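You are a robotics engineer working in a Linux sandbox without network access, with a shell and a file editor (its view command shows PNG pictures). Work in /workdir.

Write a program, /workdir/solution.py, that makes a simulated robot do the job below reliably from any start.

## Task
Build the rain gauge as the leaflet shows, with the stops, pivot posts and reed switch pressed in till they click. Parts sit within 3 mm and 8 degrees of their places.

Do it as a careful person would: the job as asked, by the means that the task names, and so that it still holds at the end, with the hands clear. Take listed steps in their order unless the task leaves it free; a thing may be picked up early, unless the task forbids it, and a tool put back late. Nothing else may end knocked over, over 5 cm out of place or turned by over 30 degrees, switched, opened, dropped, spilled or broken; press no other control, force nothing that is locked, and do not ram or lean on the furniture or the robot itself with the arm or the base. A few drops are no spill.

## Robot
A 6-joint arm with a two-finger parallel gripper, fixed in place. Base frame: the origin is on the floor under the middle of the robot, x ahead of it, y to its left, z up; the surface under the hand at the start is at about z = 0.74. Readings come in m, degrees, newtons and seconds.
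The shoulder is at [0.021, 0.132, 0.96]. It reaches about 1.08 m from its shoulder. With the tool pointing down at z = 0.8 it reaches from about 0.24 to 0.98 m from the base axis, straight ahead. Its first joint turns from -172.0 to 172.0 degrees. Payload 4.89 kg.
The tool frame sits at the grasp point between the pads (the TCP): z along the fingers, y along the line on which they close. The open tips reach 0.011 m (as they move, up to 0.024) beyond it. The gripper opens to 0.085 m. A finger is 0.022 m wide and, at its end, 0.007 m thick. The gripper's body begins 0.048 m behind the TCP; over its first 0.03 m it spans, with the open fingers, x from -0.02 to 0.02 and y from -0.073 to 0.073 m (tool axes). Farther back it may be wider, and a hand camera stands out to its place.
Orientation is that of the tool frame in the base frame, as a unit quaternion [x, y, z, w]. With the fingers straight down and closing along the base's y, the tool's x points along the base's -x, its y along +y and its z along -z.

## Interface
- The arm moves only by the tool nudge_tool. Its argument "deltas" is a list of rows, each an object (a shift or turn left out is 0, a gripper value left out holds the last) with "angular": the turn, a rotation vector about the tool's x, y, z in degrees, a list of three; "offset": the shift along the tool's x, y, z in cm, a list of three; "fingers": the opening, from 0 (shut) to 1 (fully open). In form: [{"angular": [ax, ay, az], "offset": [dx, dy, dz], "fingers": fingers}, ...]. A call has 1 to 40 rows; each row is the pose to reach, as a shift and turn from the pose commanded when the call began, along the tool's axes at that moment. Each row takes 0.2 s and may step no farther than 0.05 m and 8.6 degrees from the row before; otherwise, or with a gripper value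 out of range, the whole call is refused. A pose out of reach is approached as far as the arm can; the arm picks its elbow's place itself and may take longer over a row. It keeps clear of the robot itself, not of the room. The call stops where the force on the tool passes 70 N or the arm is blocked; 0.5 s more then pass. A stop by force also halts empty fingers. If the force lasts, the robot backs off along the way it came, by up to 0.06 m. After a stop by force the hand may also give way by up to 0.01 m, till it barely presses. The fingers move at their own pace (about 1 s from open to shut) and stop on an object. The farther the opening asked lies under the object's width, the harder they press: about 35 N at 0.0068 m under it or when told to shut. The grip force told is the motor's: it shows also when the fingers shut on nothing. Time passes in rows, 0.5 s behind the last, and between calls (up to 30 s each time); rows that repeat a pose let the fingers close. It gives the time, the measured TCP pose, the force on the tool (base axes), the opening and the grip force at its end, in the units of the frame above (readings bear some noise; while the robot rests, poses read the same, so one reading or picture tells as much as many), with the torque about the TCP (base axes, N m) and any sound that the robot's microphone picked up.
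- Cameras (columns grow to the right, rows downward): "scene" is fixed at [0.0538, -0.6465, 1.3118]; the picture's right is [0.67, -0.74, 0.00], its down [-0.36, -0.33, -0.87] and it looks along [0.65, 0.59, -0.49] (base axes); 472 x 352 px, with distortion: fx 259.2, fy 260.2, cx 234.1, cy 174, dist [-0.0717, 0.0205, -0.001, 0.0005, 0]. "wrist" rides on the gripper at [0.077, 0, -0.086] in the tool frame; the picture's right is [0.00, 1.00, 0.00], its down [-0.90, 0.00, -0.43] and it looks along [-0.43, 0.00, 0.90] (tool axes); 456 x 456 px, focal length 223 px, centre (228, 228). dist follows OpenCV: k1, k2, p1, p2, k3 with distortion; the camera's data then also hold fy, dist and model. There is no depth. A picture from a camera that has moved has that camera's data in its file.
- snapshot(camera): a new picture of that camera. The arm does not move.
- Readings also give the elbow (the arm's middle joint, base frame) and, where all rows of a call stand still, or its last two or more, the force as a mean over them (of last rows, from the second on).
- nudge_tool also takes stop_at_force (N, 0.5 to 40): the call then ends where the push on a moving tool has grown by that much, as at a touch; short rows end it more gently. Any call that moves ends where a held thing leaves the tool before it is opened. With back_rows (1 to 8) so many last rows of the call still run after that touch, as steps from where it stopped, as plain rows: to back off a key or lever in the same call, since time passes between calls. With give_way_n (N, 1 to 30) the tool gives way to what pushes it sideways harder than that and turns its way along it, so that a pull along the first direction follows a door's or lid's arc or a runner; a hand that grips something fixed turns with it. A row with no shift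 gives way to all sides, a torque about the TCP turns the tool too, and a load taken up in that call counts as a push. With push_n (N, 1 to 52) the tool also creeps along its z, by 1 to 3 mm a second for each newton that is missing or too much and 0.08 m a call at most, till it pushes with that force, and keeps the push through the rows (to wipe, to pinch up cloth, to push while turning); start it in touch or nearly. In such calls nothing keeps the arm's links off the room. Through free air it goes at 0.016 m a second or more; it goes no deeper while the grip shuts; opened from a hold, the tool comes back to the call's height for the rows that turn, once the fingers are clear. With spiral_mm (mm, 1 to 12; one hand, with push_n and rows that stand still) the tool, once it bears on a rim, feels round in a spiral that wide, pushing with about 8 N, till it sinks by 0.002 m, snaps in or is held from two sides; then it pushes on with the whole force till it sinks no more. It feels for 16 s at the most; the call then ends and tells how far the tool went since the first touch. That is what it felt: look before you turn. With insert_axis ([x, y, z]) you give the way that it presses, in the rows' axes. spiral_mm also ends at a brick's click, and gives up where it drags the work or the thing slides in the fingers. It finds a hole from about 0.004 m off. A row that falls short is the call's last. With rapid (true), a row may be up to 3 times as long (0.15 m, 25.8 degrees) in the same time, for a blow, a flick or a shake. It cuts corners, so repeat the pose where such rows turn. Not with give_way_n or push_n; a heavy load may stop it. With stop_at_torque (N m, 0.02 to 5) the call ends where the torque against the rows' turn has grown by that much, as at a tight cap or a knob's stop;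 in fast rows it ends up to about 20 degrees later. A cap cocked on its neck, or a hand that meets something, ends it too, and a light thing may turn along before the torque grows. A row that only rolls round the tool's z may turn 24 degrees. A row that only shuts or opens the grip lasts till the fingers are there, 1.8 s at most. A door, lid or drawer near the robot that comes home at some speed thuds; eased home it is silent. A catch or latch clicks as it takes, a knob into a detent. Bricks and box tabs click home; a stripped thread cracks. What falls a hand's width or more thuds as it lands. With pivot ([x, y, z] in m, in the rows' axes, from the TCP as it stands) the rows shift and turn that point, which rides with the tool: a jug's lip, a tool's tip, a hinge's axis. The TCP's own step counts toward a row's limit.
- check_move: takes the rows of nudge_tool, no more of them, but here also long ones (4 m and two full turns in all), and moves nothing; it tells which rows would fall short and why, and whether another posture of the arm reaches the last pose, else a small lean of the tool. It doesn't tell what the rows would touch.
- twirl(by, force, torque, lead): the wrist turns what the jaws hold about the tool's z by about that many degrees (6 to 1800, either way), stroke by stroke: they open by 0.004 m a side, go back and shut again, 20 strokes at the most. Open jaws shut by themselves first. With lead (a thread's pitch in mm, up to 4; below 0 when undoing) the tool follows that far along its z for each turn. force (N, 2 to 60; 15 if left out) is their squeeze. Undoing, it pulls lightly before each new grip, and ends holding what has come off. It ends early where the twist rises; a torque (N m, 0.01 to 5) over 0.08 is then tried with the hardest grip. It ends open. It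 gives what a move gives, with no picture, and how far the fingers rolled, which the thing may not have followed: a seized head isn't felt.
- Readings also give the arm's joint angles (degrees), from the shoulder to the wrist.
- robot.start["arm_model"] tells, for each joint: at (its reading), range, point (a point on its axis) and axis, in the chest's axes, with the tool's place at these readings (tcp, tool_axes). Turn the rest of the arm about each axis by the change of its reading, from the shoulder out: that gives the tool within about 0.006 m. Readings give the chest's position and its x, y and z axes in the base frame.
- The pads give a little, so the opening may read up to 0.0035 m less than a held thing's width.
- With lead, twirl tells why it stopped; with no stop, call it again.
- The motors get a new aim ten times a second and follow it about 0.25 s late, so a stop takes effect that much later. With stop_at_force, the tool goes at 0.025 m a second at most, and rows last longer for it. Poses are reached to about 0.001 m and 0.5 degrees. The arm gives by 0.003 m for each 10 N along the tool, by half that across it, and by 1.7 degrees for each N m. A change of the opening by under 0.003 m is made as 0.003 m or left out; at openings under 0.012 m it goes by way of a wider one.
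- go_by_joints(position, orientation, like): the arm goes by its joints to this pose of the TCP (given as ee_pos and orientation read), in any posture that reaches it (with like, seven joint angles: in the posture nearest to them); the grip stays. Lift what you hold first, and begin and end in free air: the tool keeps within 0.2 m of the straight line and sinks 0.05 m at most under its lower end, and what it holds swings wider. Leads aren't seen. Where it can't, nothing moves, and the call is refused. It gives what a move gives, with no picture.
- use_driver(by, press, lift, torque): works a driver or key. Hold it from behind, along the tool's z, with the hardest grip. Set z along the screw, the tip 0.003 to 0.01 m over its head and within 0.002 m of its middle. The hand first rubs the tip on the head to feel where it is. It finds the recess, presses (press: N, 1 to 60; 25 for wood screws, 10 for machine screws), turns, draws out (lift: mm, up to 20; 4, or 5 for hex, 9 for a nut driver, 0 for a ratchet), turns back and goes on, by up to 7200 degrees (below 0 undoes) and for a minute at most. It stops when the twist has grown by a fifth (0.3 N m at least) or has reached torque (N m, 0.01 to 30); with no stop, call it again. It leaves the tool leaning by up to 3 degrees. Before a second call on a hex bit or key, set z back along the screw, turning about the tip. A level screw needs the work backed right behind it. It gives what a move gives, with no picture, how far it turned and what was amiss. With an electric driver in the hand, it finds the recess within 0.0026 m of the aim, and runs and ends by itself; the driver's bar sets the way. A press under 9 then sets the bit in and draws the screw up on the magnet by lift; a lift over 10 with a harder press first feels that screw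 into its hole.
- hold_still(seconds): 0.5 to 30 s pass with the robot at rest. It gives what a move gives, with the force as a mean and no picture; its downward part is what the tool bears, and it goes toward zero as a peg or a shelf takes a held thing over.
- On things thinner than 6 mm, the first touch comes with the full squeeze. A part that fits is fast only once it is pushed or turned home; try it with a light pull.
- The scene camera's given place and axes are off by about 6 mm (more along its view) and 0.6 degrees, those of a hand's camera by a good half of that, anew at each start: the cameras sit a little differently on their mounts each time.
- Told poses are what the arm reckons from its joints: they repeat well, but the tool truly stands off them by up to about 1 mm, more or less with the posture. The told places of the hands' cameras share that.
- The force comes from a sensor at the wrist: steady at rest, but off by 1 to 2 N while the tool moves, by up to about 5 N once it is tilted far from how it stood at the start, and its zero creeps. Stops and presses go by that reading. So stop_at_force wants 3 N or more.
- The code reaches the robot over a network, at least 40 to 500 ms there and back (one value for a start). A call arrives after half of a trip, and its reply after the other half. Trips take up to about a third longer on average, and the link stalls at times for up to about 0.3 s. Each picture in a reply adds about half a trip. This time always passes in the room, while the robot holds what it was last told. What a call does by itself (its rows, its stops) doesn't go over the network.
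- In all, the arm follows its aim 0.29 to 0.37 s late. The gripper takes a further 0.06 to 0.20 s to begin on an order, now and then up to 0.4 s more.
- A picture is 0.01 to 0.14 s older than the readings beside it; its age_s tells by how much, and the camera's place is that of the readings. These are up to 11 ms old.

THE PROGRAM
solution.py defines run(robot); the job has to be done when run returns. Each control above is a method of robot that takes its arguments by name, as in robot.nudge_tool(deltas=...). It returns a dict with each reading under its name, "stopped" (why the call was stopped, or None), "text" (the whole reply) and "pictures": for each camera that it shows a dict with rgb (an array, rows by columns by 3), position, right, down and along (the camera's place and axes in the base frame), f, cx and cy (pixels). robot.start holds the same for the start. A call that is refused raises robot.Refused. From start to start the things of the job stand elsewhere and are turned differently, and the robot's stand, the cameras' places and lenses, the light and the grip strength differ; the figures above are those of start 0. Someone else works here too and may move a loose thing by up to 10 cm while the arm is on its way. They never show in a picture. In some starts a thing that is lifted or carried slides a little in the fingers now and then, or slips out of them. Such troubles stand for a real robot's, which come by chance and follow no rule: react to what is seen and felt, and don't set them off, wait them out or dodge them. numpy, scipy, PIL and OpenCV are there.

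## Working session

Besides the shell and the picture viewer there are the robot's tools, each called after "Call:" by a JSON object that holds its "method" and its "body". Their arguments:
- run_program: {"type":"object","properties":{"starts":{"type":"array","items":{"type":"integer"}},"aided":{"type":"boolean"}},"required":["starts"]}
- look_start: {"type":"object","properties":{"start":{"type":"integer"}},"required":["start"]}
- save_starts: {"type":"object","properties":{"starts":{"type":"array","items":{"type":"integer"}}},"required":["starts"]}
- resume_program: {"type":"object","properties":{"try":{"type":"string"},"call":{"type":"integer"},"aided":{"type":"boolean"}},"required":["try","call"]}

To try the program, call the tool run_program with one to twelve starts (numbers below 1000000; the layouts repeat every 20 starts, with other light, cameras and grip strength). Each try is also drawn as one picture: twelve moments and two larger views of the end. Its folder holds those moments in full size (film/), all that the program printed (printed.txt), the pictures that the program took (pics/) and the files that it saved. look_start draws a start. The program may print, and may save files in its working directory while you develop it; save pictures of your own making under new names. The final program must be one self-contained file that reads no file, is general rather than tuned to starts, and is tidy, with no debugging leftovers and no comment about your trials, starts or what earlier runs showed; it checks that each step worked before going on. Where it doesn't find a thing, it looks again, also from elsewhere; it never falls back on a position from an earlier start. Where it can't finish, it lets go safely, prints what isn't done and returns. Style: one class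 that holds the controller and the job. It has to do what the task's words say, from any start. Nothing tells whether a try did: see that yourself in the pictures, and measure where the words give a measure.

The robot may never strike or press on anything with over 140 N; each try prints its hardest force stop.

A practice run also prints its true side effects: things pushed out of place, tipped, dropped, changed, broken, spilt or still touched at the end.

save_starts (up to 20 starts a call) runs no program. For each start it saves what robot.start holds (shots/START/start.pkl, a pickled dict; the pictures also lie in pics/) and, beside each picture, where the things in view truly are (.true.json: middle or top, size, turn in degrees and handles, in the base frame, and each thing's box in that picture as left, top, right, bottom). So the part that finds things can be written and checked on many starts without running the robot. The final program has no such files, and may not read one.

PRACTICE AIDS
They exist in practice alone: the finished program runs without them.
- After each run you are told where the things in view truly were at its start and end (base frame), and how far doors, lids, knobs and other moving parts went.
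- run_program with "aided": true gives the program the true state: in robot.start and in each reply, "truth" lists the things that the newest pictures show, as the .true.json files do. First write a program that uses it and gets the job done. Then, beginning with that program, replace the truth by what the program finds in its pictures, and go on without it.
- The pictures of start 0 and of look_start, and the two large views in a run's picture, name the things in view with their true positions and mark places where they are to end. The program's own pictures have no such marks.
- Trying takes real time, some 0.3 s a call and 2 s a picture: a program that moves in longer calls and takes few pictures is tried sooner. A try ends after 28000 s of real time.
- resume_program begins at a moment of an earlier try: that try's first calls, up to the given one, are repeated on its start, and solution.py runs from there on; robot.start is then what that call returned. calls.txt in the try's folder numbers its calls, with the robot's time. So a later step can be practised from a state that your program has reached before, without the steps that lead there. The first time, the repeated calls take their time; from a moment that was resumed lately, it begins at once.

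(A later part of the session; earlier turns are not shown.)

```bash
cd /workdir && cat src/a_geometry.py src/b_kit.py
```

```text
"""Builds the tipping-bucket rain gauge of the kit, step by step as its leaflet shows."""
from functools import cache
from itertools import product
from types import SimpleNamespace

import cv2
import numpy as np
from scipy import ndimage
from scipy.spatial import cKDTree
from scipy.spatial.transform import Rotation

MM = 1e-3
X, Y, Z = np.eye(3)


# ---------------------------------------------------------------- poses (4 x 4 matrices)

def unit(v):
    return v / np.maximum(np.linalg.norm(v, axis=-1, keepdims=True), 1e-15)


def turn(axis, degrees):
    return Rotation.from_rotvec(unit(np.asarray(axis, float)) * degrees, degrees=True).as_matrix()


def pose(position=(0, 0, 0), rotation=np.eye(3)):
    result = np.eye(4)
    result[:3, :3], result[:3, 3] = rotation, position
    return result


def inverse(frame):
    return pose(-frame[:3, :3].T @ frame[:3, 3], frame[:3, :3].T)


def apply(frame, points):
    return np.asarray(points) @ frame[:3, :3].T + frame[:3, 3]


def shifted(frame, shift):
    return pose(frame[:3, 3] + shift, frame[:3, :3])


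def twisted(frame, twist):
    """The frame shifted by twist[:3] and turned about its own origin by twist[3:] (radians)."""
    return pose(frame[:3, 3] + twist[:3], Rotation.from_rotvec(twist[3:]).as_matrix() @ frame[:3, :3])


def angle_between(a, b):
    return np.degrees(np.arccos(np.clip(unit(a) @ unit(b), -1, 1)))


def distance_between(a, b):
    return np.linalg.norm(a[:3, 3] - b[:3, 3])


def turn_between(a, b):
    return np.degrees(Rotation.from_matrix(a[:3, :3].T @ b[:3, :3]).magnitude())


def between(a, b, share):
    """The pose at that share of the straight way from a to b."""
    rotation = Rotation.from_matrix(b[:3, :3] @ a[:3, :3].T).as_rotvec()
    return twisted(a, share * np.r_[b[:3, 3] - a[:3, 3], rotation])


def swing(a, b):
    """The smallest rotation that takes direction a to direction b."""
    axis = np.cross(a, b)
    if np.linalg.norm(axis) < 1e-9:
        axis = np.cross(a, X if abs(a[0]) < 0.9 else Y)
    return turn(axis, angle_between(a, b))


# ---------------------------------------------------------------- solids (sizes in mm)
# A solid is a grid of corners: a closed run of closed rings.

def lathe(profile, at=(0, 0, 0), sides=24):
    """A solid of revolution from (radius, height) pairs: up the outside, down the inside."""
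    radius, height = np.array(profile, float).T
    a = np.arange(sides) * 2 * np.pi / sides
    radius = np.maximum(radius, 1e-3)[:, None]
    return np.dstack([radius * np.cos(a), radius * np.sin(a), height[:, None] + 0 * a]) + at


def rod(profile, at=(0, 0, 0), sides=24):
    return lathe([(0, profile[0][1]), *profile, (0, profile[-1][1])], at, sides)


def tube(outer, inner, low, high, at=(0, 0, 0), chamfer=0, sides=24):
    mouth = [(inner + chamfer, high), (inner, high - chamfer)] if chamfer else [(inner, high)]
    return lathe([(inner, low), (outer, low), (outer, high), *mouth], at, sides)


def frame_solid(profile, at=(0, 0, 0)):
    """Like lathe, with rectangles: (half length, half width, height)."""
    rings = [[(a, -b, h), (a, b, h), (-a, b, h), (-a, -b, h)]
             for a, b, h in ((max(a, 1e-3), max(b, 1e-3), h) for a, b, h in profile)]
    return np.array(rings, float) + at


def block(a, b, low, high, at=(0, 0, 0)):
    return frame_solid([(0, 0, low), (a, b, low), (a, b, high), (0, 0, high)], at)


def slot(outer, inner, low, high, at, chamfer):
    (a, b), (c, d) = outer, inner
    return frame_solid([(c, d, low), (a, b, low), (a, b, high), (c + chamfer, d + chamfer, high),
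                        (c, d, high - chamfer)], at)


def wall(outline, near, far):
    """A flat plate from x = near to far, outlined by (y, bottom, top) triples of rising y."""
    rings = [[(near, y, low), (near, y, high), (far, y, high), (far, y, low)] for y, low, high in outline]
    rings = np.array(rings, float)
    ends = rings[[0, -1]]
    ends = ends.mean(1, keepdims=True) * 0.9999 + ends * 0.0001
    return np.concatenate([ends[:1], rings, ends[1:]])


def along_edges(edges, spacing):
    """Points about that far apart on the given edges."""
    count = np.ceil(np.linalg.norm(edges[:, 1] - edges[:, 0], axis=1) / spacing).astype(int)
    share = np.concatenate([np.arange(n) / n for n in count])[:, None]
    start, end = np.repeat(edges[:, 0], count, 0), np.repeat(edges[:, 1], count, 0)
    points = start + share * (end - start)
    return points[np.unique(np.round(points / (0.7 * spacing)), axis=0, return_index=True)[1]]


def make_shape(solids):
    """Edges with their two faces' normals, triangles and sample points of a set of solids, in metres."""
    edges, triangles = [], []
    for grid in solids:
        a = grid * MM
        b, d = np.roll(a, -1, 1), np.roll(a, -1, 0)
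        c = np.roll(b, -1, 0)
        normal = np.cross(c - a, d - b)
        real = np.linalg.norm(normal, axis=2) > 1e-2 * MM * np.linalg.norm(c - a, axis=2)
        normal = unit(normal)
        for end, axis in ((b, 0), (d, 1)):
            both = real & np.roll(real, 1, axis)
            edges.append(np.stack([a, end, normal, np.roll(normal, 1, axis)], 2)[both])
        triangles += [np.stack([a, b, c], 2)[real], np.stack([a, c, d], 2)[real]]
    edges, triangles = np.concatenate(edges), np.concatenate(triangles)
    normals = np.cross(triangles[:, 1] - triangles[:, 0], triangles[:, 2] - triangles[:, 0])
    big = np.linalg.norm(normals, axis=1) > 2e-2 * MM ** 2
    corners = np.concatenate([grid.reshape(-1, 3) for grid in solids]) * MM
    radius = np.linalg.norm(corners, axis=1).max()
    return SimpleNamespace(edges=edges, sharp=(edges[:, 2] * edges[:, 3]).sum(1) < 0.8,
                           triangles=triangles[big], normals=normals[big], corners=corners, radius=radius,
                           points=along_edges(edges, 2.5 * MM + radius / 25))


# ---------------------------------------------------------------- the kit (sizes in mm)
# The board and the base share a frame: the middle of the base's top, x towards the leaflet.
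# A part's frame is at its middle, with z up as it is fitted.

TABLE = -20 * MM
SIDES = (1, -1)
SPIKE_NESTS = [(x, y) for x in (-80, -20) for y in (-215, -267, -319)]
SPIKE_SOCKETS = [73.1 * turn(Z, a)[:2, 0] for a in (0, 60, -60, 120, -120, 180)]

FITTINGS = (
    [tube(11.8, 8.65, 0, 3.6, (48, 0, 0), 1), slot((6.6, 10.6), (3.5, 7.5), 0, 9.5, (-50, 0, 0), 0.9)]
    + [tube(7.55, 4.45, 0, 7.55, (0, 23 * s, 0), 0.9) for s in SIDES]
    + [tube(13.9, 10.7, 0, 3.9, (0, 47 * s, 0), 0.9) for s in SIDES]
    + [slot((6, 8.5), (3.15, 5.7), 0, 9.5, (22 * s, 0, 0), 0.7) for s in SIDES]
    + [rod([(2.95, 0), (2.95, 11.6), (1.3, 13.8)], (0, 78 * s, 0), 12) for s in SIDES])
RAILS = ([block(2.9, 71, -10, -2.8, (73.8 * s, 0, 0)) for s in SIDES]
         + [block(58, 2.9, -10, -2.8, (0, 93.8 * s, 0)) for s in SIDES])
SOCKETS = make_shape(FITTINGS)
BASE = make_shape([block(70, 90, -10, 0)] + FITTINGS + RAILS)
BOARD = make_shape([block(160, 360, -20, -10, (40, 0, 0))])
LABEL = make_shape([block(4.5, 57, -10, -9.9, (-107.5, 0, 0))])
NESTS = make_shape(
    [slot((7, 11), (3.8, 8), -10, 0, (-80, -150, 0), 0.5), tube(9.8, 7, -10, 1.5, (140, -159, 0), sides=16),
     tube(44.6, 36, -10, 14.4, (115, -275, 0), sides=32)]
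    + [tube(8, 5, -10, -2.8, (-25, y, 0), sides=16) for y in (265, 317)]
    + [slot((6.4, 8.5), (3.4, 5.8), -10, 0, (-80, y, 0), 0.5) for y in (205, 153)]
    + [tube(6.5, 3.5, -10, 6, (x, y, 0), sides=16) for x, y in SPIKE_NESTS])
LEAFLET = make_shape([wall([(-210 - 20 * k, -20, -10 + 28 * k) for k in range(10)][::-1], -215, 215)
                      [..., [1, 0, 2]] * (-1, 1, 1)])


def tenon(a, b, low, high):
    return frame_solid([(0, 0, low), (a - 0.8, b - 0.8, low), (a, b, low + 1.3), (a, b, high), (0, 0, high)])


def places(*positions):
    return [pose(np.array(position, float) * MM) for position in positions]


def grip(width, low, high, depth=0, radius=0, bearings=(90,)):
    """Where the pads may close: on faces that far apart, from height low to high, reaching depth to
    either side; on a wall, that far from the part's axis. The bearings are those of the closing line."""
    return SimpleNamespace(width=width * MM, low=low * MM, high=high * MM, depth=depth * MM,
                           radius=radius * MM, bearings=bearings)


def part(name, solids, grips, seats, entry, host="base", nests=(), colour=None, coloured=None, mark=None,
         is_round=True, proud=0):
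    """A kind of part. entry: how far over its seat it first meets its host. colour: a range of hues and
    the least saturation, of so many of its solids. mark: the radii of a dark and a light circle that
    tell its top from its bottom, and their least contrast. proud: how high it stands till it is clicked in."""
    return SimpleNamespace(name=name, shape=make_shape(solids), coloured=make_shape(solids[:coloured]),
                           grips=grips, seats=seats, entry=entry * MM, host=host, nests=nests, colour=colour,
                           mark=mark, is_round=is_round, proud=proud * MM)


NOTCH = [(-8, -7, 16), (-5.45, -7, 16), (-2.35, -7, 11.1), (-2.3, -7, 7.2)]
BUCKET_SIDE = [(-45, -13.5, -8.4), (-4, -13.5, 13.7), (4, -13.5, 13.7), (45, -13.5, -8.4)]

STOP = part(
    "stop", [rod([(2.9, -8.5), (4, -7.3), (4, -1.5), (6, -1.5), (6, 6.9), (4, 8.5)], sides=16)],
    [grip(12, -1.5, 6.9)], places((0, 23, 9), (0, -23, 9)), 7,
    nests=places((-25, 265, -0.5), (-25, 317, -0.5)), colour=(40, 62, 0.3), proud=2)
SCREEN = part(
    "screen", [lathe([(0, -7), (10, -7), (10, 7), (6.5, 7), (6.5, -4.5), (0, -4.5)], sides=20)],
    [grip(20, -7, 7)], places((0, 47, 7), (0, -47, 7)), 3.9, mark=(5, 8.3, 0.1))
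POST = part(
    "post", [wall(NOTCH + [(-y, low, high) for y, low, high in NOTCH[::-1]], -4, 4), tenon(2.5, 5, -16, -7)],
    [grip(16, -7, 16, 4), grip(8, -7, 16, 8, bearings=(0,))],
    places((22, 0, 16.5), (-22, 0, 16.5)), 9, nests=places((-80, 205, 7), (-80, 153, 7)),
    colour=(200, 240, 0.2), is_round=False, proud=2)
BUCKET = part(
    "bucket", [wall(BUCKET_SIDE, 14.5, 16), wall(BUCKET_SIDE, -16, -14.5), block(14.5, 45, -13.5, -12.2),
               block(14.5, 0.9, -12.2, 13.7),
               rod([(1.4, -26.5), (1.4, 26.5)], sides=8)[..., [2, 0, 1]] - (0, 0, 11.7)],
    [grip(32, -4, 12, 8, bearings=(0,))],
    [pose((0, 0, 24.4 * MM), turn(X, 7)) @ pose((0, 0, 11.7 * MM))], 9,
    nests=places((-20, 175, 3.5)), colour=(35, 62, 0.3), is_round=False)
LEVEL = part(
    "level", [rod([(7.2, -7), (8, -6.2), (8, 6.2), (7.2, 7)], sides=16)],
    [grip(16, -6, 6)], places((48, 0, 7)), 3.6, colour=(72, 115, 0.17), mark=(3.5, 5.8, 0.035))
SWITCH = part(
    "switch", [block(5.5, 10, -6.5, 16.5), tenon(3, 7, -16.5, -6.5)],
    [grip(20, -6.5, 16, 5), grip(11, -6.5, 16, 9, bearings=(0,))],
    places((-50, 0, 16.5)), 9.5, nests=places((-80, -150, 7)), colour=(-15, 12, 0.26), coloured=1,
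    is_round=False, proud=2)
BODY = part(
    "body", [tube(66, 62.6, -49, 49.2, sides=48)]
    + [tube(7.5, 3.4, 27.6, 49, (x, y, 0), 1, 12) for x, y in SPIKE_SOCKETS]
    + [tube(8.3, 3.7, -49, -43.6, (0, 78 * s, 0), sides=12) for s in SIDES],
    [grip(3.6, 22, 49, 9, 64, (30, 90, 150))], places((0, 0, 49)), 13.8, is_round=False)
FUNNEL = part(
    "funnel", [lathe([(8.3, -26), (11, -26), (11, -18), (61.5, 1), (61.5, 8.2), (65, 8.2), (65, 26),
                      (58.4, 26), (58.4, 1.4), (8.3, -14.2)], sides=48)],
    [grip(7, 13, 26, 9, 61.5)], places((0, 0, 41)), 10, host="body", nests=places((115, -275, 18.7)))
FILTER = part(
    "filter", [rod([(5, -23), (6, -22), (6, -13), (13, -13), (13, -10.3), (7.5, -10.3), (7.5, 16.6), (8, 16.6),
                    (8, 20.7), (6, 23)], sides=16)],
    [grip(16, 2, 20.7)], places((0, 0, 0.8)), 9, host="funnel", nests=places((140, -159, 14)),
    colour=(14, 36, 0.48))
SPIKE = part(
    "spike", [rod([(2, -44.5), (3, -43), (3, -29.5), (6, -29.5), (6, 3.2), (4.85, 5), (1.5, 5), (1.5, 44)], sides=12)],
    [grip(12, -15, 3.2)], places(*[(x, y, 78) for x, y in SPIKE_SOCKETS]), 15, host="body",
    nests=places(*[(x, y, 35.5) for x, y in SPIKE_NESTS]))

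LEAFLET_STEPS = [STOP, SCREEN, POST, BUCKET, LEVEL, SWITCH, BODY, FUNNEL, FILTER, SPIKE]


# ---------------------------------------------------------------- the hand and the arm

OPENING = 85 * MM
PAD_HALF_WIDTH = 11 * MM
PAD_LENGTH = 37.5 * MM
LENS = np.array([77, 0, -86]) * MM
FIRST_JOINT = np.array([0.06, 0, 0.96])
WRIST_OFFSET, WRIST_LINK, HAND_LENGTH = 0.1335, 0.1, 0.242


def tip_reach(width):
    """How far the finger tips stand beyond the tool's origin at that opening."""
    return (np.sqrt(57.5 ** 2 - (width / MM / 2 - 5.5) ** 2) - 33) * MM


def hand_pieces(width):
    """The hand at that opening as boxes of 2 x 2 x 2 corners: the two pads, then all the rest."""
    def piece(half, *section):
        return np.array([[(s * half, y, z) for y, z in section] for s in SIDES]).reshape(2, 2, 2, 3)

    def box(half, y, low, high, x=0):
        return piece(half, (-y, low), (-y, high), (y, low), (y, high)) + (x, 0, 0)

    h, tip = width / MM / 2, tip_reach(width) / MM
    joint_y, joint_z = np.interp(h, (0, 21, 42.5), (55, 61, 62)), np.interp(h, (0, 21, 42.5), (-63.5, -74, -87))
    finger = [piece(11, (h, tip), (h + 7.5, tip), (h, tip - 37.5), (h + 14.5, tip - 37.5)),
              piece(14, (h + 2, tip - 37), (h + 31, tip - 41), (h + 2, tip - 52), (h + 33, tip - 54)),
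              piece(14, (h + 20, tip - 52), (h + 33, tip - 44), (joint_y - 7, joint_z - 6), (joint_y + 8, joint_z)),
              piece(19.5, (h + 1.5, tip - 40), (h + 14, tip - 40), (6, -77), (20, -80)),
              piece(14, (25, -76), (joint_y + 6, joint_z + 5), (25, -92), (joint_y + 6, joint_z - 8))]
    pieces = [part * (1, s, 1) for part in finger for s in SIDES]
    pieces += [box(20, 20, -85, -50), box(20, 34, -85, -56), box(34, 30, -150, -80), box(10, 15, -110, -75, -45)]
    return [corners * MM for corners in pieces]


def box_points(corners, spacing):
    """Points about that far apart on the faces of a box of 2 x 2 x 2 corners."""
    for axis in range(3):
        low, high = np.take(corners, [0], axis), np.take(corners, [1], axis)
        count = int(np.ceil(np.linalg.norm(high - low, axis=3).max() / spacing)) + 1
        corners = np.concatenate([low + (high - low) * share for share in np.linspace(0, 1, count)], axis)
    surface = np.ones(corners.shape[:3], bool)
    surface[1:-1, 1:-1, 1:-1] = False
    return corners[surface]


@cache
def hand_points(width):
    """Sample points of the pads, and coarser ones of the rest of the hand with its camera."""
    pieces = hand_pieces(width)
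    camera = LENS + np.array(list(product((-17, 17), (-17, 17), (-24, 8)))).reshape(2, 2, 2, 3) * MM
    return (np.concatenate([box_points(corners, 2.5 * MM) for corners in pieces[:2]]),
            np.concatenate([box_points(corners, 9 * MM) for corners in pieces[2:] + [camera]]))


def arm_posture(tool):
    """For a pose of the tool: how far the arm is stretched, the last joint's angle and points along the wrist."""
    down = tool[:3, 2]
    wrist = tool[:3, 3] - HAND_LENGTH * down
    out = wrist - FIRST_JOINT
    swivel = np.arctan2(out[1], out[0]) - np.arcsin(min(1, WRIST_OFFSET / np.hypot(*out[:2])))
    side = np.array([-np.sin(swivel), np.cos(swivel), 0])
    link = unit(np.cross(side, down))
    roll = np.degrees(np.arctan2(np.cross(link, tool[:3, 0]) @ down, link @ tool[:3, 0]))
    knee = wrist + WRIST_LINK * link
    forearm = knee - WRIST_OFFSET * side
    share = np.linspace(0, 1, 4)[:, None]
    points = np.concatenate([wrist + down * (0.11 * share - 0.02), wrist + (knee - wrist) * share,
                             knee + (forearm - knee) * share])
    return np.linalg.norm(forearm - FIRST_JOINT), roll, points


def tool_pose(position, down, roll):
    """The pose of the tool that points that way with the last joint at that angle."""
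    down = unit(down)
    across = unit(np.cross(Y, down))
    tool = pose(position, np.column_stack([across, np.cross(down, across), down]))
    return tool @ pose(rotation=turn(Z, roll - arm_posture(tool)[1]))


# ---------------------------------------------------------------- the relief: a map of the height of things

MAP_CORNER, MAP_CELLS = np.array([0.1, -0.95]), (1200, 1700)


def cells(points):
    index = np.rint((points[..., :2] - MAP_CORNER) / MM).astype(np.intp)
    return np.clip(index[..., 0], 0, MAP_CELLS[0] - 1), np.clip(index[..., 1], 0, MAP_CELLS[1] - 1)


def raise_relief(ground, items):
    """The ground with the given (shape, pose) pairs on it."""
    faces = np.concatenate([apply(where, shape.triangles)[unit(shape.normals) @ where[2, :3] > -0.05]
                            for shape, where in items])
    tops = faces[..., 2].max(1)
    corners = np.rint((faces[..., 1::-1] - MAP_CORNER[::-1]) / MM * 8).astype(np.int32)
    relief = np.zeros(MAP_CELLS, np.float32)
    for k in np.argsort(tops):
        cv2.fillConvexPoly(relief, corners[k], float(tops[k]), shift=3)
    return np.maximum(relief, ground)


def widened(relief, radius):
    """The relief with everything grown sideways by that many cells."""
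    square = round(radius * 0.42) if radius < 20 else radius
    relief = cv2.dilate(relief, np.ones((2 * square + 1,) * 2, np.uint8))
    return cv2.dilate(relief, cv2.getStructuringElement(cv2.MORPH_CROSS, (3, 3)), iterations=radius - square)


def gap(relief, points):
    """How far the lowest of the points (their last but one axis) stands over the relief."""
    return (points[..., 2] - relief[cells(points)]).min(-1)
```

```bash
cd /workdir && cat src/c_vision.py
```

```text
# ---------------------------------------------------------------- fitting shapes to pictures

def make_view(picture, tool, width, correction, white=None):
    """A picture of the wrist camera with its pose, the pixels that the hand leaves clear, and its colours."""
    axes = Rotation.from_matrix(np.column_stack([picture[key] for key in ("right", "down", "along")]))
    told = pose(picture["position"], axes.as_matrix())
    view = SimpleNamespace(told=told, camera=told @ correction, f=picture["f"], white=white,
                           centre=np.array([picture["cx"], picture["cy"]]) - 0.5,
                           rgb=cv2.GaussianBlur(picture["rgb"].astype(np.float32), (0, 0), 0.5))
    hand = np.ones(view.rgb.shape[:2], np.uint8)
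    hand[1:-1, 1:-1] = 0
    for corners in hand_pieces(width)[:-2]:
        pixels = np.clip(project(view, apply(tool, corners.reshape(-1, 3))), -5000, 5000)
        cv2.fillConvexPoly(hand, cv2.convexHull(np.rint(pixels).astype(np.int32)), 1)
    margin = 2 if correction[:3, 3].any() else 14
    view.clear = 1 - cv2.dilate(hand, np.ones((2 * margin + 1,) * 2, np.uint8)).astype(np.float32)
    if white is None:
        view.white = np.median(view.rgb[:len(hand) // 3].reshape(-1, 3), axis=0)
    view.hsv = cv2.cvtColor(view.rgb * (0.7 / view.white), cv2.COLOR_RGB2HSV)
    return view


def project(view, points):
    local = (np.asarray(points) - view.camera[:3, 3]) @ view.camera[:3, :3]
    return view.centre + view.f * local[..., :2] / np.maximum(local[..., 2:], 1e-3)


def read_at(image, pixels):
    """Bilinear samples of an image at an array (rows, columns, 2) of pixel positions."""
    pixels = pixels.astype(np.float32)
    return cv2.remap(image, pixels[..., 0], pixels[..., 1], cv2.INTER_LINEAR)


def in_sight(view, points):
    """Which points fall on clear pixels of the picture."""
    if not len(points):
        return np.zeros(0, bool)
    return read_pixels(view.clear, project(view, points)) > 0.5


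def read_pixels(image, pixels):
    index = np.clip(pixels + 0.5, 0, np.array(image.shape[1::-1]) - 1).astype(np.intp)
    return image[index[..., 1], index[..., 0]]


def hidden(shape, eye, points):
    """Which points the shape hides from the eye; all in the shape's frame."""
    rays = shape.triangles - eye
    rays = rays[(shape.normals * rays[:, 0]).sum(1) < -1e-12]
    if not len(rays) or not len(points):
        return np.zeros(len(points), bool)
    dual = np.cross(np.roll(rays, 1, 1), np.roll(rays, 2, 1))
    dual /= (dual[:, 0] * rays[:, 0]).sum(1)[:, None, None]
    sight = (points - eye).T
    a, b, c = dual[:, 0] @ sight, dual[:, 1] @ sight, dual[:, 2] @ sight
    return ((a >= 0) & (b >= 0) & (c >= 0) & (a + b + c > 1.003)).any(0)


def outline(shape, eye, spacing, most=700):
    """Points on the edges and contours that the eye sees, and their directions, in the shape's frame."""
    start, end, left, right = shape.edges.transpose(1, 0, 2)
    sight = eye - start
    left, right = (left * sight).sum(1) > 0, (right * sight).sum(1) > 0
    index = np.flatnonzero((left != right) | (shape.sharp & left))
    along = end[index] - start[index]
    length = np.linalg.norm(np.cross(along, unit(sight[index])), axis=1)
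    total = np.cumsum(length)
    spacing = max(spacing, total[-1] / most)
    marks = np.arange(spacing / 2, total[-1], spacing)
    k = np.searchsorted(total, marks)
    points = end[index[k]] - along[k] * ((total[k] - marks) / length[k])[:, None]
    seen = ~hidden(shape, eye, points)
    return points[seen], unit(along[k][seen])


def covered(eye, points, covers):
    """Which points lie behind one of the covers, given as (shape, pose) pairs."""
    result = np.zeros(len(points), bool)
    rays = unit(points - eye)
    for shape, where in covers:
        near = np.linalg.norm(np.cross(where[:3, 3] - eye, rays), axis=1) < shape.radius
        if near.any():
            back = inverse(where)
            result[near] |= hidden(shape, apply(back, eye), apply(back, points[near]))
    return result


def seen_edges(shape, where, view, covers=(), spacing=1.5):
    """The outline of a shape that shows in a view past the covers, in the shape's frame."""
    eye = apply(inverse(where), view.camera[:3, 3])
    points, along = outline(shape, eye, spacing * np.linalg.norm(eye) / view.f)
    world = apply(where, points)
    seen = in_sight(view, world)
    seen[seen] = ~covered(view.camera[:3, 3], world[seen], covers)
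    return points[seen], along[seen]


def share_seen(shape, where, view, covers):
    """How much of the shape lies in the picture and not behind the hand or a cover."""
    points = apply(where, shape.points[::5])
    return (in_sight(view, points) & ~covered(view.camera[:3, 3], points, covers)).mean()


def edge_normals(view, points, along):
    pixels = project(view, points)
    tangent = unit(project(view, points + along * 1e-4) - pixels)
    return pixels, tangent[:, ::-1] * (1, -1)


def edge_offsets(view, points, along, reach):
    """For edge points: how far across the edge (pixels) the picture shows one, how strongly, and
    how that offset changes when the point moves."""
    pixels, normal = edge_normals(view, points, along)
    steps = np.arange(-np.ceil(2 * reach) - 1.5, np.ceil(2 * reach) + 1.75, 0.5)
    profile = read_at(view.rgb, pixels[:, None] + normal[:, None] * steps[:, None])
    slope = np.linalg.norm(profile[:, 2:] - profile[:, :-2], axis=2)
    before, middle, after = slope[:, :-2], slope[:, 1:-1], slope[:, 2:]
    bend = np.minimum(before - 2 * middle + after, -1e-6)
    offset = steps[2:-2] + 0.25 * (before - after) / bend
    contrast = middle / (profile.mean((1, 2))[:, None] + 30)
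    strength = np.where((middle > before) & (middle >= after), contrast / (contrast + 0.15), 0)
    best = np.arange(len(points)), np.argmax(strength ** 2 * np.exp(-0.5 * (offset / reach) ** 2), 1)
    local = (points - view.camera[:3, 3]) @ view.camera[:3, :3]
    lever = np.column_stack([normal, -(normal * local[:, :2]).sum(1) / local[:, 2]]) * view.f / local[:, 2:]
    strength = strength[best]
    return np.where(strength > 0, offset[best], 0), strength, lever @ view.camera[:3, :3].T


def edge_weights(offset, strength, reach):
    return strength ** 2 / (1 + (offset / (0.6 * reach)) ** 2) ** 2


def calibrate(shape, where, views, correction, reaches):
    """Fits the level shape's pose and the correction to the camera's mount to many views."""
    stiffness = np.diag([1e3, 1e3, 1e3, 1e12, 1e12, 1, 1e6, 1e6, 1e6, 3e5, 3e5, 3e5])
    for reach in reaches:
        for view in views:
            view.camera = view.told @ correction
        outlines = [seen_edges(shape, where, view) for view in views]
        for _ in range(3):
            mount = np.r_[np.zeros(6), correction[:3, 3], Rotation.from_matrix(correction[:3, :3]).as_rotvec()]
            matrix, vector = stiffness.copy(), -stiffness @ mount
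            for view, (points, along) in zip(views, outlines):
                if len(points):
                    points, axes = apply(where, points), view.told[:3, :3]
                    offset, strength, lever = edge_offsets(view, points, along @ where[:3, :3].T, reach)
                    slope = np.hstack([lever, np.cross(points - where[:3, 3], lever), -lever @ axes,
                                       -np.cross(points - view.camera[:3, 3], lever) @ axes])
                    weight = edge_weights(offset, strength, reach)
                    matrix += slope.T @ (slope * weight[:, None])
                    vector += slope.T @ (weight * offset)
            step = np.linalg.solve(matrix, vector)
            where, correction = twisted(where, step[:6]), twisted(correction, step[6:])
            for view in views:
                view.camera = view.told @ correction
    return where, correction


def fit(shape, where, views, reaches, covers=(), leeway=None):
    """Draws a shape's pose onto the edges in the views. The rows of leeway are the twists that are
    allowed, each of about its likely size."""
    if leeway is None:
        leeway = 6 * MM * np.diag([1] * 3 + [1.5 / shape.radius] * 3)
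    leeway = np.array(leeway)
    damping = 2e5 * np.diag([1] * 3 + [shape.radius ** 2 / 2] * 3)
    used = np.zeros(len(leeway))
    for reach in reaches:
        outlines = [seen_edges(shape, where, view, covers) for view in views]
        for _ in range(3):
            matrix, vector = damping.copy(), np.zeros(6)
            for view, (points, along) in zip(views, outlines):
                if len(points):
                    points = apply(where, points)
                    offset, strength, lever = edge_offsets(view, points, along @ where[:3, :3].T, reach)
                    slope = np.hstack([lever, np.cross(points - where[:3, 3], lever)])
                    weight = edge_weights(offset, strength, reach)
                    matrix += slope.T @ (slope * weight[:, None])
                    vector += slope.T @ (weight * offset)
            step = np.linalg.solve(leeway @ matrix @ leeway.T + 2 * np.eye(len(used)), leeway @ vector - 2 * used)
            where, used = twisted(where, step @ leeway), used + step
    return where


def level_leeway(shift, degrees):
    """Twists for fit: shifts in any direction, and a turn about the vertical."""
    return np.diag([shift] * 3 + [0, 0, np.radians(degrees)])[[0, 1, 2, 5]]


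def sight_leeway(view, where, shift):
    """Twists for fit: shifts across the line of sight."""
    return shift * np.hstack([swing(Z, where[:3, 3] - view.camera[:3, 3]).T[:2], np.zeros((2, 3))])


def edge_support(shape, where, views, covers=()):
    """For each point of the outline in sight, how well (0 to 1) the pictures show an edge there."""
    support = [np.zeros(0)]
    for view in views:
        points, along = seen_edges(shape, where, view, covers)
        if len(points):
            points, along = apply(where, points), along @ where[:3, :3].T
            offset, strength, _ = edge_offsets(view, points, along, 1)
            crosswise = np.cross(along, unit(points - view.camera[:3, 3]))
            noise = edge_offsets(view, points, crosswise, 1)[1]
            support.append(np.minimum(1, 2 * strength) * np.exp(-0.5 * (offset / 0.8) ** 2)
                           * np.clip(1.5 - noise / (strength + 1e-6), 0, 1))
    return np.concatenate(support)


def painted(view, colour):
    """How surely (0 to 1) each pixel has that colour."""
    low, high, least = colour
    hue, saturation, value = view.hsv.transpose(2, 0, 1)
    off = np.abs((hue - (low + high) / 2 + 180) % 360 - 180) - (high - low) / 2
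    return (np.clip(0.5 - off / 6, 0, 1) * np.clip(0.5 + (saturation - least) / 0.1, 0, 1)
            * np.clip(value / 0.06 - 1, 0, 1))


def silhouette(view, items):
    """The pixels that the (shape, pose) pairs fill."""
    mask = np.zeros(view.clear.shape, np.uint8)
    for shape, where in items:
        eye = apply(inverse(where), view.camera[:3, 3])
        pixels = project(view, apply(where, shape.triangles[(shape.normals * (eye - shape.triangles[:, 0])).sum(1) > 0]))
        shown = (pixels.max(1) > 0).all(1) & (pixels.min(1) < len(mask)).all(1) & (np.abs(pixels).max((1, 2)) < 3000)
        for corners in np.rint(pixels[shown] * 8).astype(np.int32):
            cv2.fillConvexPoly(mask, corners, 1, shift=3)
    return mask


def edge_map(view, colour, blur):
    """For eight directions, how well (about -0.3 to 0.7) each pixel serves as an edge across it."""
    image = view.rgb / (cv2.blur(view.rgb.mean(2), (9, 9))[..., None] + 30)
    if colour:
        image = np.dstack([0.4 * image, painted(view, colour)])
    image = cv2.GaussianBlur(image, (0, 0), blur)
    dx, dy = (cv2.Sobel(image, -1, k, 1 - k, scale=(0.3 + blur) / 8) for k in (1, 0))
    products = np.dstack([np.einsum("ijk,ijk->ij", a, b) for a, b in ((dx, dx), (dx, dy), (dy, dy))])
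    a = np.arange(8, dtype=np.float32) * np.pi / 8
    slopes = np.sqrt(np.abs(products @ np.array([np.cos(a) ** 2, np.sin(2 * a), np.sin(a) ** 2])))
    contrast = np.maximum(slopes - np.roll(slopes, 4, 2), 0)
    return ((contrast / (contrast + 0.06) - 0.3) * view.clear[..., None]).astype(np.float16)


def sweep(shape, rotations, spots, views, maps, relief, samples=60):
    """Rests the shape on the relief at all the spots, for each rotation; gives each rotation's best
    pose, the best first."""
    found = []
    for rotation in rotations:
        low = shape.points @ rotation.T
        low = low[np.argsort(low[:, 2])[:max(80, len(low) // 2)]][::1 + len(low) // 200]
        origins = np.column_stack([spots, np.zeros(len(spots))])
        origins[:, 2] = -gap(relief, origins[:, None] + low)
        middle, score = np.median(origins, axis=0), np.zeros(len(spots))
        for view, edges in zip(views, maps):
            eye = (view.camera[:3, 3] - middle) @ rotation
            points, along = outline(shape, eye, shape.radius * 10 / samples, 3 * samples)
            points = points @ rotation.T
            normal = edge_normals(view, middle + points, along @ rotation.T)[1]
            direction = np.rint(np.arctan2(normal[:, 1], normal[:, 0]) * 8 / np.pi).astype(int) % 8
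            index = np.clip(project(view, origins[:, None] + points) + 0.5, 0, len(edges) - 1).astype(np.intp)
            score += edges[index[..., 1], index[..., 0], direction].sum(1, dtype=float)
        found.append((score.max(), pose(origins[score.argmax()], rotation)))
    return sorted(found, key=lambda item: -item[0])


def spots_around(centre, radius, step):
    steps = np.arange(-(radius // step), radius // step + 1) * step
    offsets = np.array(list(product(steps, steps)))
    return centre[:2] + offsets[np.linalg.norm(offsets, axis=1) <= radius + step / 2]
```

```bash
cd /workdir && cat src/d_find.py
```

```text
# ---------------------------------------------------------------- finding parts

SEARCH_ORDER = [SPIKE, BODY, FUNNEL, BUCKET, FILTER, POST, SWITCH, STOP, LEVEL, SCREEN]


def spot_base(view, table):
    """The base's pose in a view from high up, tried behind each red spot; None if it isn't there."""
    red = cv2.GaussianBlur(painted(view, SWITCH.colour) * view.clear, (0, 0), 2)
    maps, board, found = [edge_map(view, None, 0.8)], np.full(MAP_CELLS, table + 10 * MM, np.float32), []
    for row, column in np.argwhere((red == cv2.dilate(red, np.ones((15, 15)))) & (red > 0.08))[:30]:
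        ray = view.camera[:3, :3] @ np.r_[((column, row) - view.centre) / view.f, 1]
        socket = view.camera[:3, 3] + ray * (table + 25 * MM - view.camera[2, 3]) / min(ray[2], -0.1)
        for rotation in (turn(Z, angle) for angle in range(-48, 49, 4)):
            spots = spots_around(socket - rotation @ SWITCH.seats[0][:3, 3], 12 * MM, 2 * MM)
            found += sweep(BASE, [rotation], spots, [view], maps, board, 120)
    if found:
        where = fit(BASE, max(found, key=lambda item: item[0])[1], [view], (3, 2, 1), (), level_leeway(3 * MM, 3))
        if edge_support(BASE, where, [view]).mean() > 0.42 and share_seen(BASE, where, view, ()) > 0.8:
            return where
    return None


def is_large(kind):
    return kind.shape.radius > 45 * MM


def attitudes(kind, tilts, step):
    """Rotations of a part with its axis leaning by the given angles, about step degrees apart."""
    rolls = [0] if kind.is_round else np.arange(0, 180, step)
    return [turn(Z, yaw) @ turn(Y, tilt) @ turn(Z, roll) for tilt in tilts for roll in rolls
            for yaw in np.linspace(0, 360, max(1, round(360 * np.sin(np.radians(tilt)) / step)), endpoint=False)]


def resting_attitudes(kind):
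    step = np.degrees(3 * MM / kind.shape.radius)
    if is_large(kind):
        return attitudes(kind, [0], step) + (attitudes(kind, [12, 25], 10) if kind.is_round else [])
    lying = [turn(Z, yaw) @ turn(Y, 90) @ turn(Z, roll)
             for yaw in np.arange(0, 360, step) for roll in ([0] if kind.is_round else [0, 90])]
    return attitudes(kind, [0, 180], step) + lying


def best_views(views, point, count):
    """The nearest views that show the point, from different sides."""
    around = point + 10 * MM * np.array([X, -X, Y, -Y])
    seeing = [view for view in views if in_sight(view, around).sum() >= 3]
    return sorted(seeing, key=lambda view: np.linalg.norm(view.camera[:3, 3] - point))[:count]


def cue(view, kind):
    """How much each pixel looks as if it belonged to such a part."""
    if kind.colour:
        return painted(view, kind.colour)
    if kind is SCREEN:
        grey = np.log(view.rgb.mean(2) + 30)
        corners = np.sqrt(np.abs(cv2.cornerMinEigenVal(grey, 7)))
        return corners / (corners + 0.05) * np.clip((0.4 - cv2.blur(view.hsv[..., 1], (7, 7))) / 0.15, 0, 1)
    return np.clip((0.45 - view.hsv[..., 2]) / 0.1, 0, 1) * np.clip((0.2 - view.hsv[..., 1]) / 0.08, 0, 1)


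def likely_spots(kind, views, relief, spots, known, count):
    """Those of the spots where the views agree best that such a part may lie."""
    if kind is BODY:
        return scan(kind, views, relief, spots)[:count]
    size = np.ptp(kind.shape.corners, axis=0).min() / 2
    points = np.column_stack([spots, np.zeros(len(spots))])
    points[:, 2] = cv2.medianBlur(relief, 5)[cells(points)] + size
    votes, weights = np.zeros(len(spots)), np.full(len(spots), 0.3)
    for view in views:
        distance = view.camera[2, 3] - points[:, 2].min()
        pixels = project(view, points)
        weight = read_pixels(view.clear, pixels) * (distance / np.linalg.norm(points - view.camera[:3, 3], axis=1)) ** 2
        explained = cv2.dilate(silhouette(view, known), np.ones((7, 7), np.uint8))
        if kind is FILTER or kind is SCREEN:
            explained |= cloth_pixels(view)
        unexplained = cue(view, kind) * view.clear * (1 - explained)
        blurred = cv2.GaussianBlur(unexplained, (0, 0), 0.6 * size * view.f / distance)
        votes += weight * read_pixels(blurred, pixels)
        weights += weight
    votes /= weights
    peaks = []
    while len(peaks) < count and votes.max() > 0.06:
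        peaks.append(points[votes.argmax()])
        votes[np.linalg.norm(spots - peaks[-1][:2], axis=1) < 1.3 * kind.shape.radius] = 0
    return peaks


def scan(kind, views, relief, spots):
    """Tries an upright part all over the spots, patch by patch; gives the best places first."""
    maps = {id(view): edge_map(view, kind.colour, 2.5) for view in views}
    found = []
    for centre in np.unique(np.rint(spots / (70 * MM)), axis=0) * 70 * MM:
        chosen = best_views(views, np.r_[centre, relief.min() + 60 * MM], 4)
        if chosen:
            found.append(sweep(kind.shape, [np.eye(3)], spots_around(centre, 50 * MM, 5 * MM), chosen,
                               [maps[id(view)] for view in chosen], relief, 120)[0])
    return [where[:3, 3] for _, where in sorted(found, key=lambda item: -item[0])]


def cloth_pixels(view):
    """The pixels of any large, strongly coloured thing."""
    coloured = cv2.morphologyEx((view.hsv[..., 1] > 0.45).astype(np.uint8), cv2.MORPH_CLOSE, np.ones((5, 5)))
    cloth = cv2.morphologyEx(coloured, cv2.MORPH_OPEN, np.ones((33, 33)))
    for _ in range(30):
        cloth = cv2.dilate(cloth, np.ones((3, 3))) & coloured
    return cv2.dilate(cloth, np.ones((7, 7)))


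def cloth_relief(views, base):
    """A relief of the table with whatever large, strongly coloured thing lies on it beside the board."""
    step, table = 10, base[2, 3] + TABLE
    grid = np.mgrid[:MAP_CELLS[0]:step, :MAP_CELLS[1]:step, 5:160:step].transpose(1, 2, 3, 0) * MM
    points = grid + np.r_[MAP_CORNER + step * MM / 2, table]
    seen, missed = np.zeros((2, *grid.shape[:3]))
    for view in views:
        pixels = project(view, points)
        clear = read_pixels(view.clear, pixels)
        seen += clear
        missed += clear * (1 - read_pixels(cloth_pixels(view), pixels))
    filled = missed <= 0.1 * seen
    x, y, _ = np.abs(apply(inverse(base), points[:, :, 0]) - (40 * MM, 0, 0)).transpose(2, 0, 1)
    filled[..., 0] &= (seen[..., 0] >= 2) & ((x > 0.17) | (y > 0.37))
    height = ndimage.grey_closing(np.cumprod(filled, axis=2).sum(2), 3) * step * MM
    return np.kron(table + height, np.ones((step, step))).astype(np.float32)


def cloth_sightlines(ground, base):
    """Lines (point, direction) that rise from the near edge of any cloth by the board's ends, slanting over it."""
    lines = []
    spots = np.array([(x, y, 0) for y in np.arange(0.37, 0.5, 0.01) for x in np.arange(-0.3, 0.15, 0.01)])
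    for side in SIDES:
        points = apply(base, spots * (1, side, 1))
        heap = points[ground[cells(points)] > ground.min() + 60 * MM]
        if len(heap) > 10:
            slants = [base[:3, :3] @ (x, side * y, 1) for x, y in ((-0.7, 0.45), (-0.2, 0.7), (0.3, 0.5))]
            lines += [(heap[:10].mean(0) + 0.15 * slant, unit(slant)) for slant in slants]
    return lines


def colour_overlap(kind, where, views, covers):
    """The share that the part's silhouette and the patch of its colour have in common."""
    common = total = 1e-6
    for view in views:
        inside = silhouette(view, [(kind.coloured, where)])
        rows, columns = np.nonzero(cv2.dilate(inside, np.ones((11, 11), np.uint8)) * view.clear)
        rays = np.column_stack([(np.column_stack([columns, rows]) - view.centre) / view.f, np.ones(len(rows))])
        points = apply(view.camera, rays * apply(inverse(view.camera), where[:3, 3])[2])
        seen = ~covered(view.camera[:3, 3], points, covers)
        paint, inside = painted(view, kind.colour)[rows, columns][seen], inside[rows, columns][seen]
        common += np.minimum(paint, inside).sum()
        total += np.maximum(paint, inside).sum()
    return common / total if total > 30 else 0


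def upturned(where):
    return where @ pose(rotation=turn(X, 180))


def mark_shown(kind, where, views):
    """From -1 to 1: whether the end that the pose calls the top is blank or marked; 0 if it isn't seen."""
    dark, light, least = kind.mark
    a = np.arange(24) * np.pi / 12
    circles = apply(where, np.array([[(r * np.cos(b), r * np.sin(b), 7) for b in a] for r in (dark, light)]) * MM)
    total, weights = 0, 0.1
    for view in views:
        weight = unit(view.camera[:3, 3] - where[:3, 3]) @ where[:3, 2] - 0.3
        if weight > 0 and in_sight(view, circles[1]).all():
            inner, outer = np.median(read_at(view.rgb, project(view, circles)).mean(2), axis=1)
            total += weight * np.clip((1 - inner / outer) / least - 1, -1, 1)
            weights += weight
    return total / weights


def right_way_up(kind, where, views):
    """From -1 to 1: whether the marks say that the pose has the part's two ends swapped, or right."""
    return np.clip(mark_shown(kind, where, views) - mark_shown(kind, upturned(where), views), -1, 1)


def likeness(kind, where, views, covers):
    """How well (0 to 1) the views show such a part at that pose."""
    support = edge_support(kind.shape, where, views, covers)
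    edges = support.sum() / (len(support) + 30)
    if kind.colour:
        return (edges + colour_overlap(kind, where, views, covers)) / 2
    return edges + (0.15 * max(0, mark_shown(kind, where, views)) if kind.mark else 0)


def refine(kind, where, views, covers, reaches):
    """Fits a part's pose; one that comes out nearly square to the table is set square."""
    where = fit(kind.shape, where, views, reaches, covers)
    if kind.mark and right_way_up(kind, where, views) < -0.2:
        where = fit(kind.shape, upturned(where), views, reaches[-2:], covers)
    up = where[2, :3]
    square = np.sign(up) * (np.abs(up) == np.abs(up).max())
    if kind.is_round and abs(up[2]) < 0.7:
        square = unit(up * (1, 1, 0))
    if np.radians(angle_between(up, square)) * kind.shape.radius < 1.5 * MM:
        where = pose(where[:3, 3], where[:3, :3] @ swing(square, up))
        where = fit(kind.shape, where, views, (1,), covers, level_leeway(3 * MM, 10))
    return where


def rests_on(relief, kind, where):
    """Whether a part at that pose neither floats over the relief nor is sunk into it."""
    points = apply(where, kind.shape.points)
    gaps = points[:, 2] - relief[cells(points)]
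    return gaps.min() < 4 * MM and (gaps < -2.5 * MM).mean() < 0.15


def locate(kind, centre, radius, views, relief, covers, guesses=()):
    """The likeliest pose of a part near centre and its likeness; guesses are poses known to be possible."""
    large = is_large(kind)
    maps = [edge_map(view, kind.colour, 1.8 if large else 0.8) for view in views]
    spots = spots_around(centre, radius, max(radius / 9, (3.5 if large else 1.5) * MM))
    reaches = (5, 3, 2, 1) if large else (2.5, 1.5, 1)

    def judged(starts):
        poses = [refine(kind, where, views, covers, reaches) for where in starts]
        return [(likeness(kind, where, views, covers), where) for where in poses]

    results = [(score + 0.03, where) for (score, where), guess in zip(judged(guesses), guesses)
               if np.linalg.norm(where[:3, 3] - guess[:3, 3]) < 3 * MM]
    for rotations in (resting_attitudes(kind), attitudes(kind, np.arange(22.5, 180, 22.5), 22.5)):
        if max((score for score, _ in results), default=0) < 1.25 * least_likeness(kind):
            ranked = sweep(kind.shape, rotations, spots, views, maps, relief, 120 if large else 60)
            starts = []
            for _, where in ranked[:40]:
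                if len(starts) < 6 and not any(alike(kind, where, other) for other in starts):
                    starts.append(where)
            results += [result for result in judged(starts) if rests_on(relief, kind, result[1])]
    return max(results, key=lambda result: result[0], default=(0, None))


def misfit(kind, a, b):
    """The distance and the angle between two poses of a part, its symmetry allowed for."""
    angle = angle_between(a[:3, 2], b[:3, 2])
    if not kind.is_round:
        angle = max(angle, 90 - abs(90 - angle_between(a[:3, 0], b[:3, 0])))
    return distance_between(a, b), angle


def is_seated(kind, where, seat):
    """Whether a part at that pose sits in the seat; one that clicks is guided by it and may still stand proud."""
    distance, angle = misfit(kind, where, shifted(seat, np.clip(where[2, 3] - seat[2, 3], 0, 2 * kind.proud) * Z))
    return distance < (3 if kind.proud else 2) * MM and angle < (9 if kind.proud else 5)


def alike(kind, a, b):
    distance, angle = misfit(kind, a, b)
    return distance + np.radians(angle) * kind.shape.radius < 6 * MM


def least_likeness(kind):
    """The likeness from which on a part counts as seen."""
    return 0.55 if kind.colour and not is_large(kind) else 0.45 if kind is SCREEN else 0.33
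```

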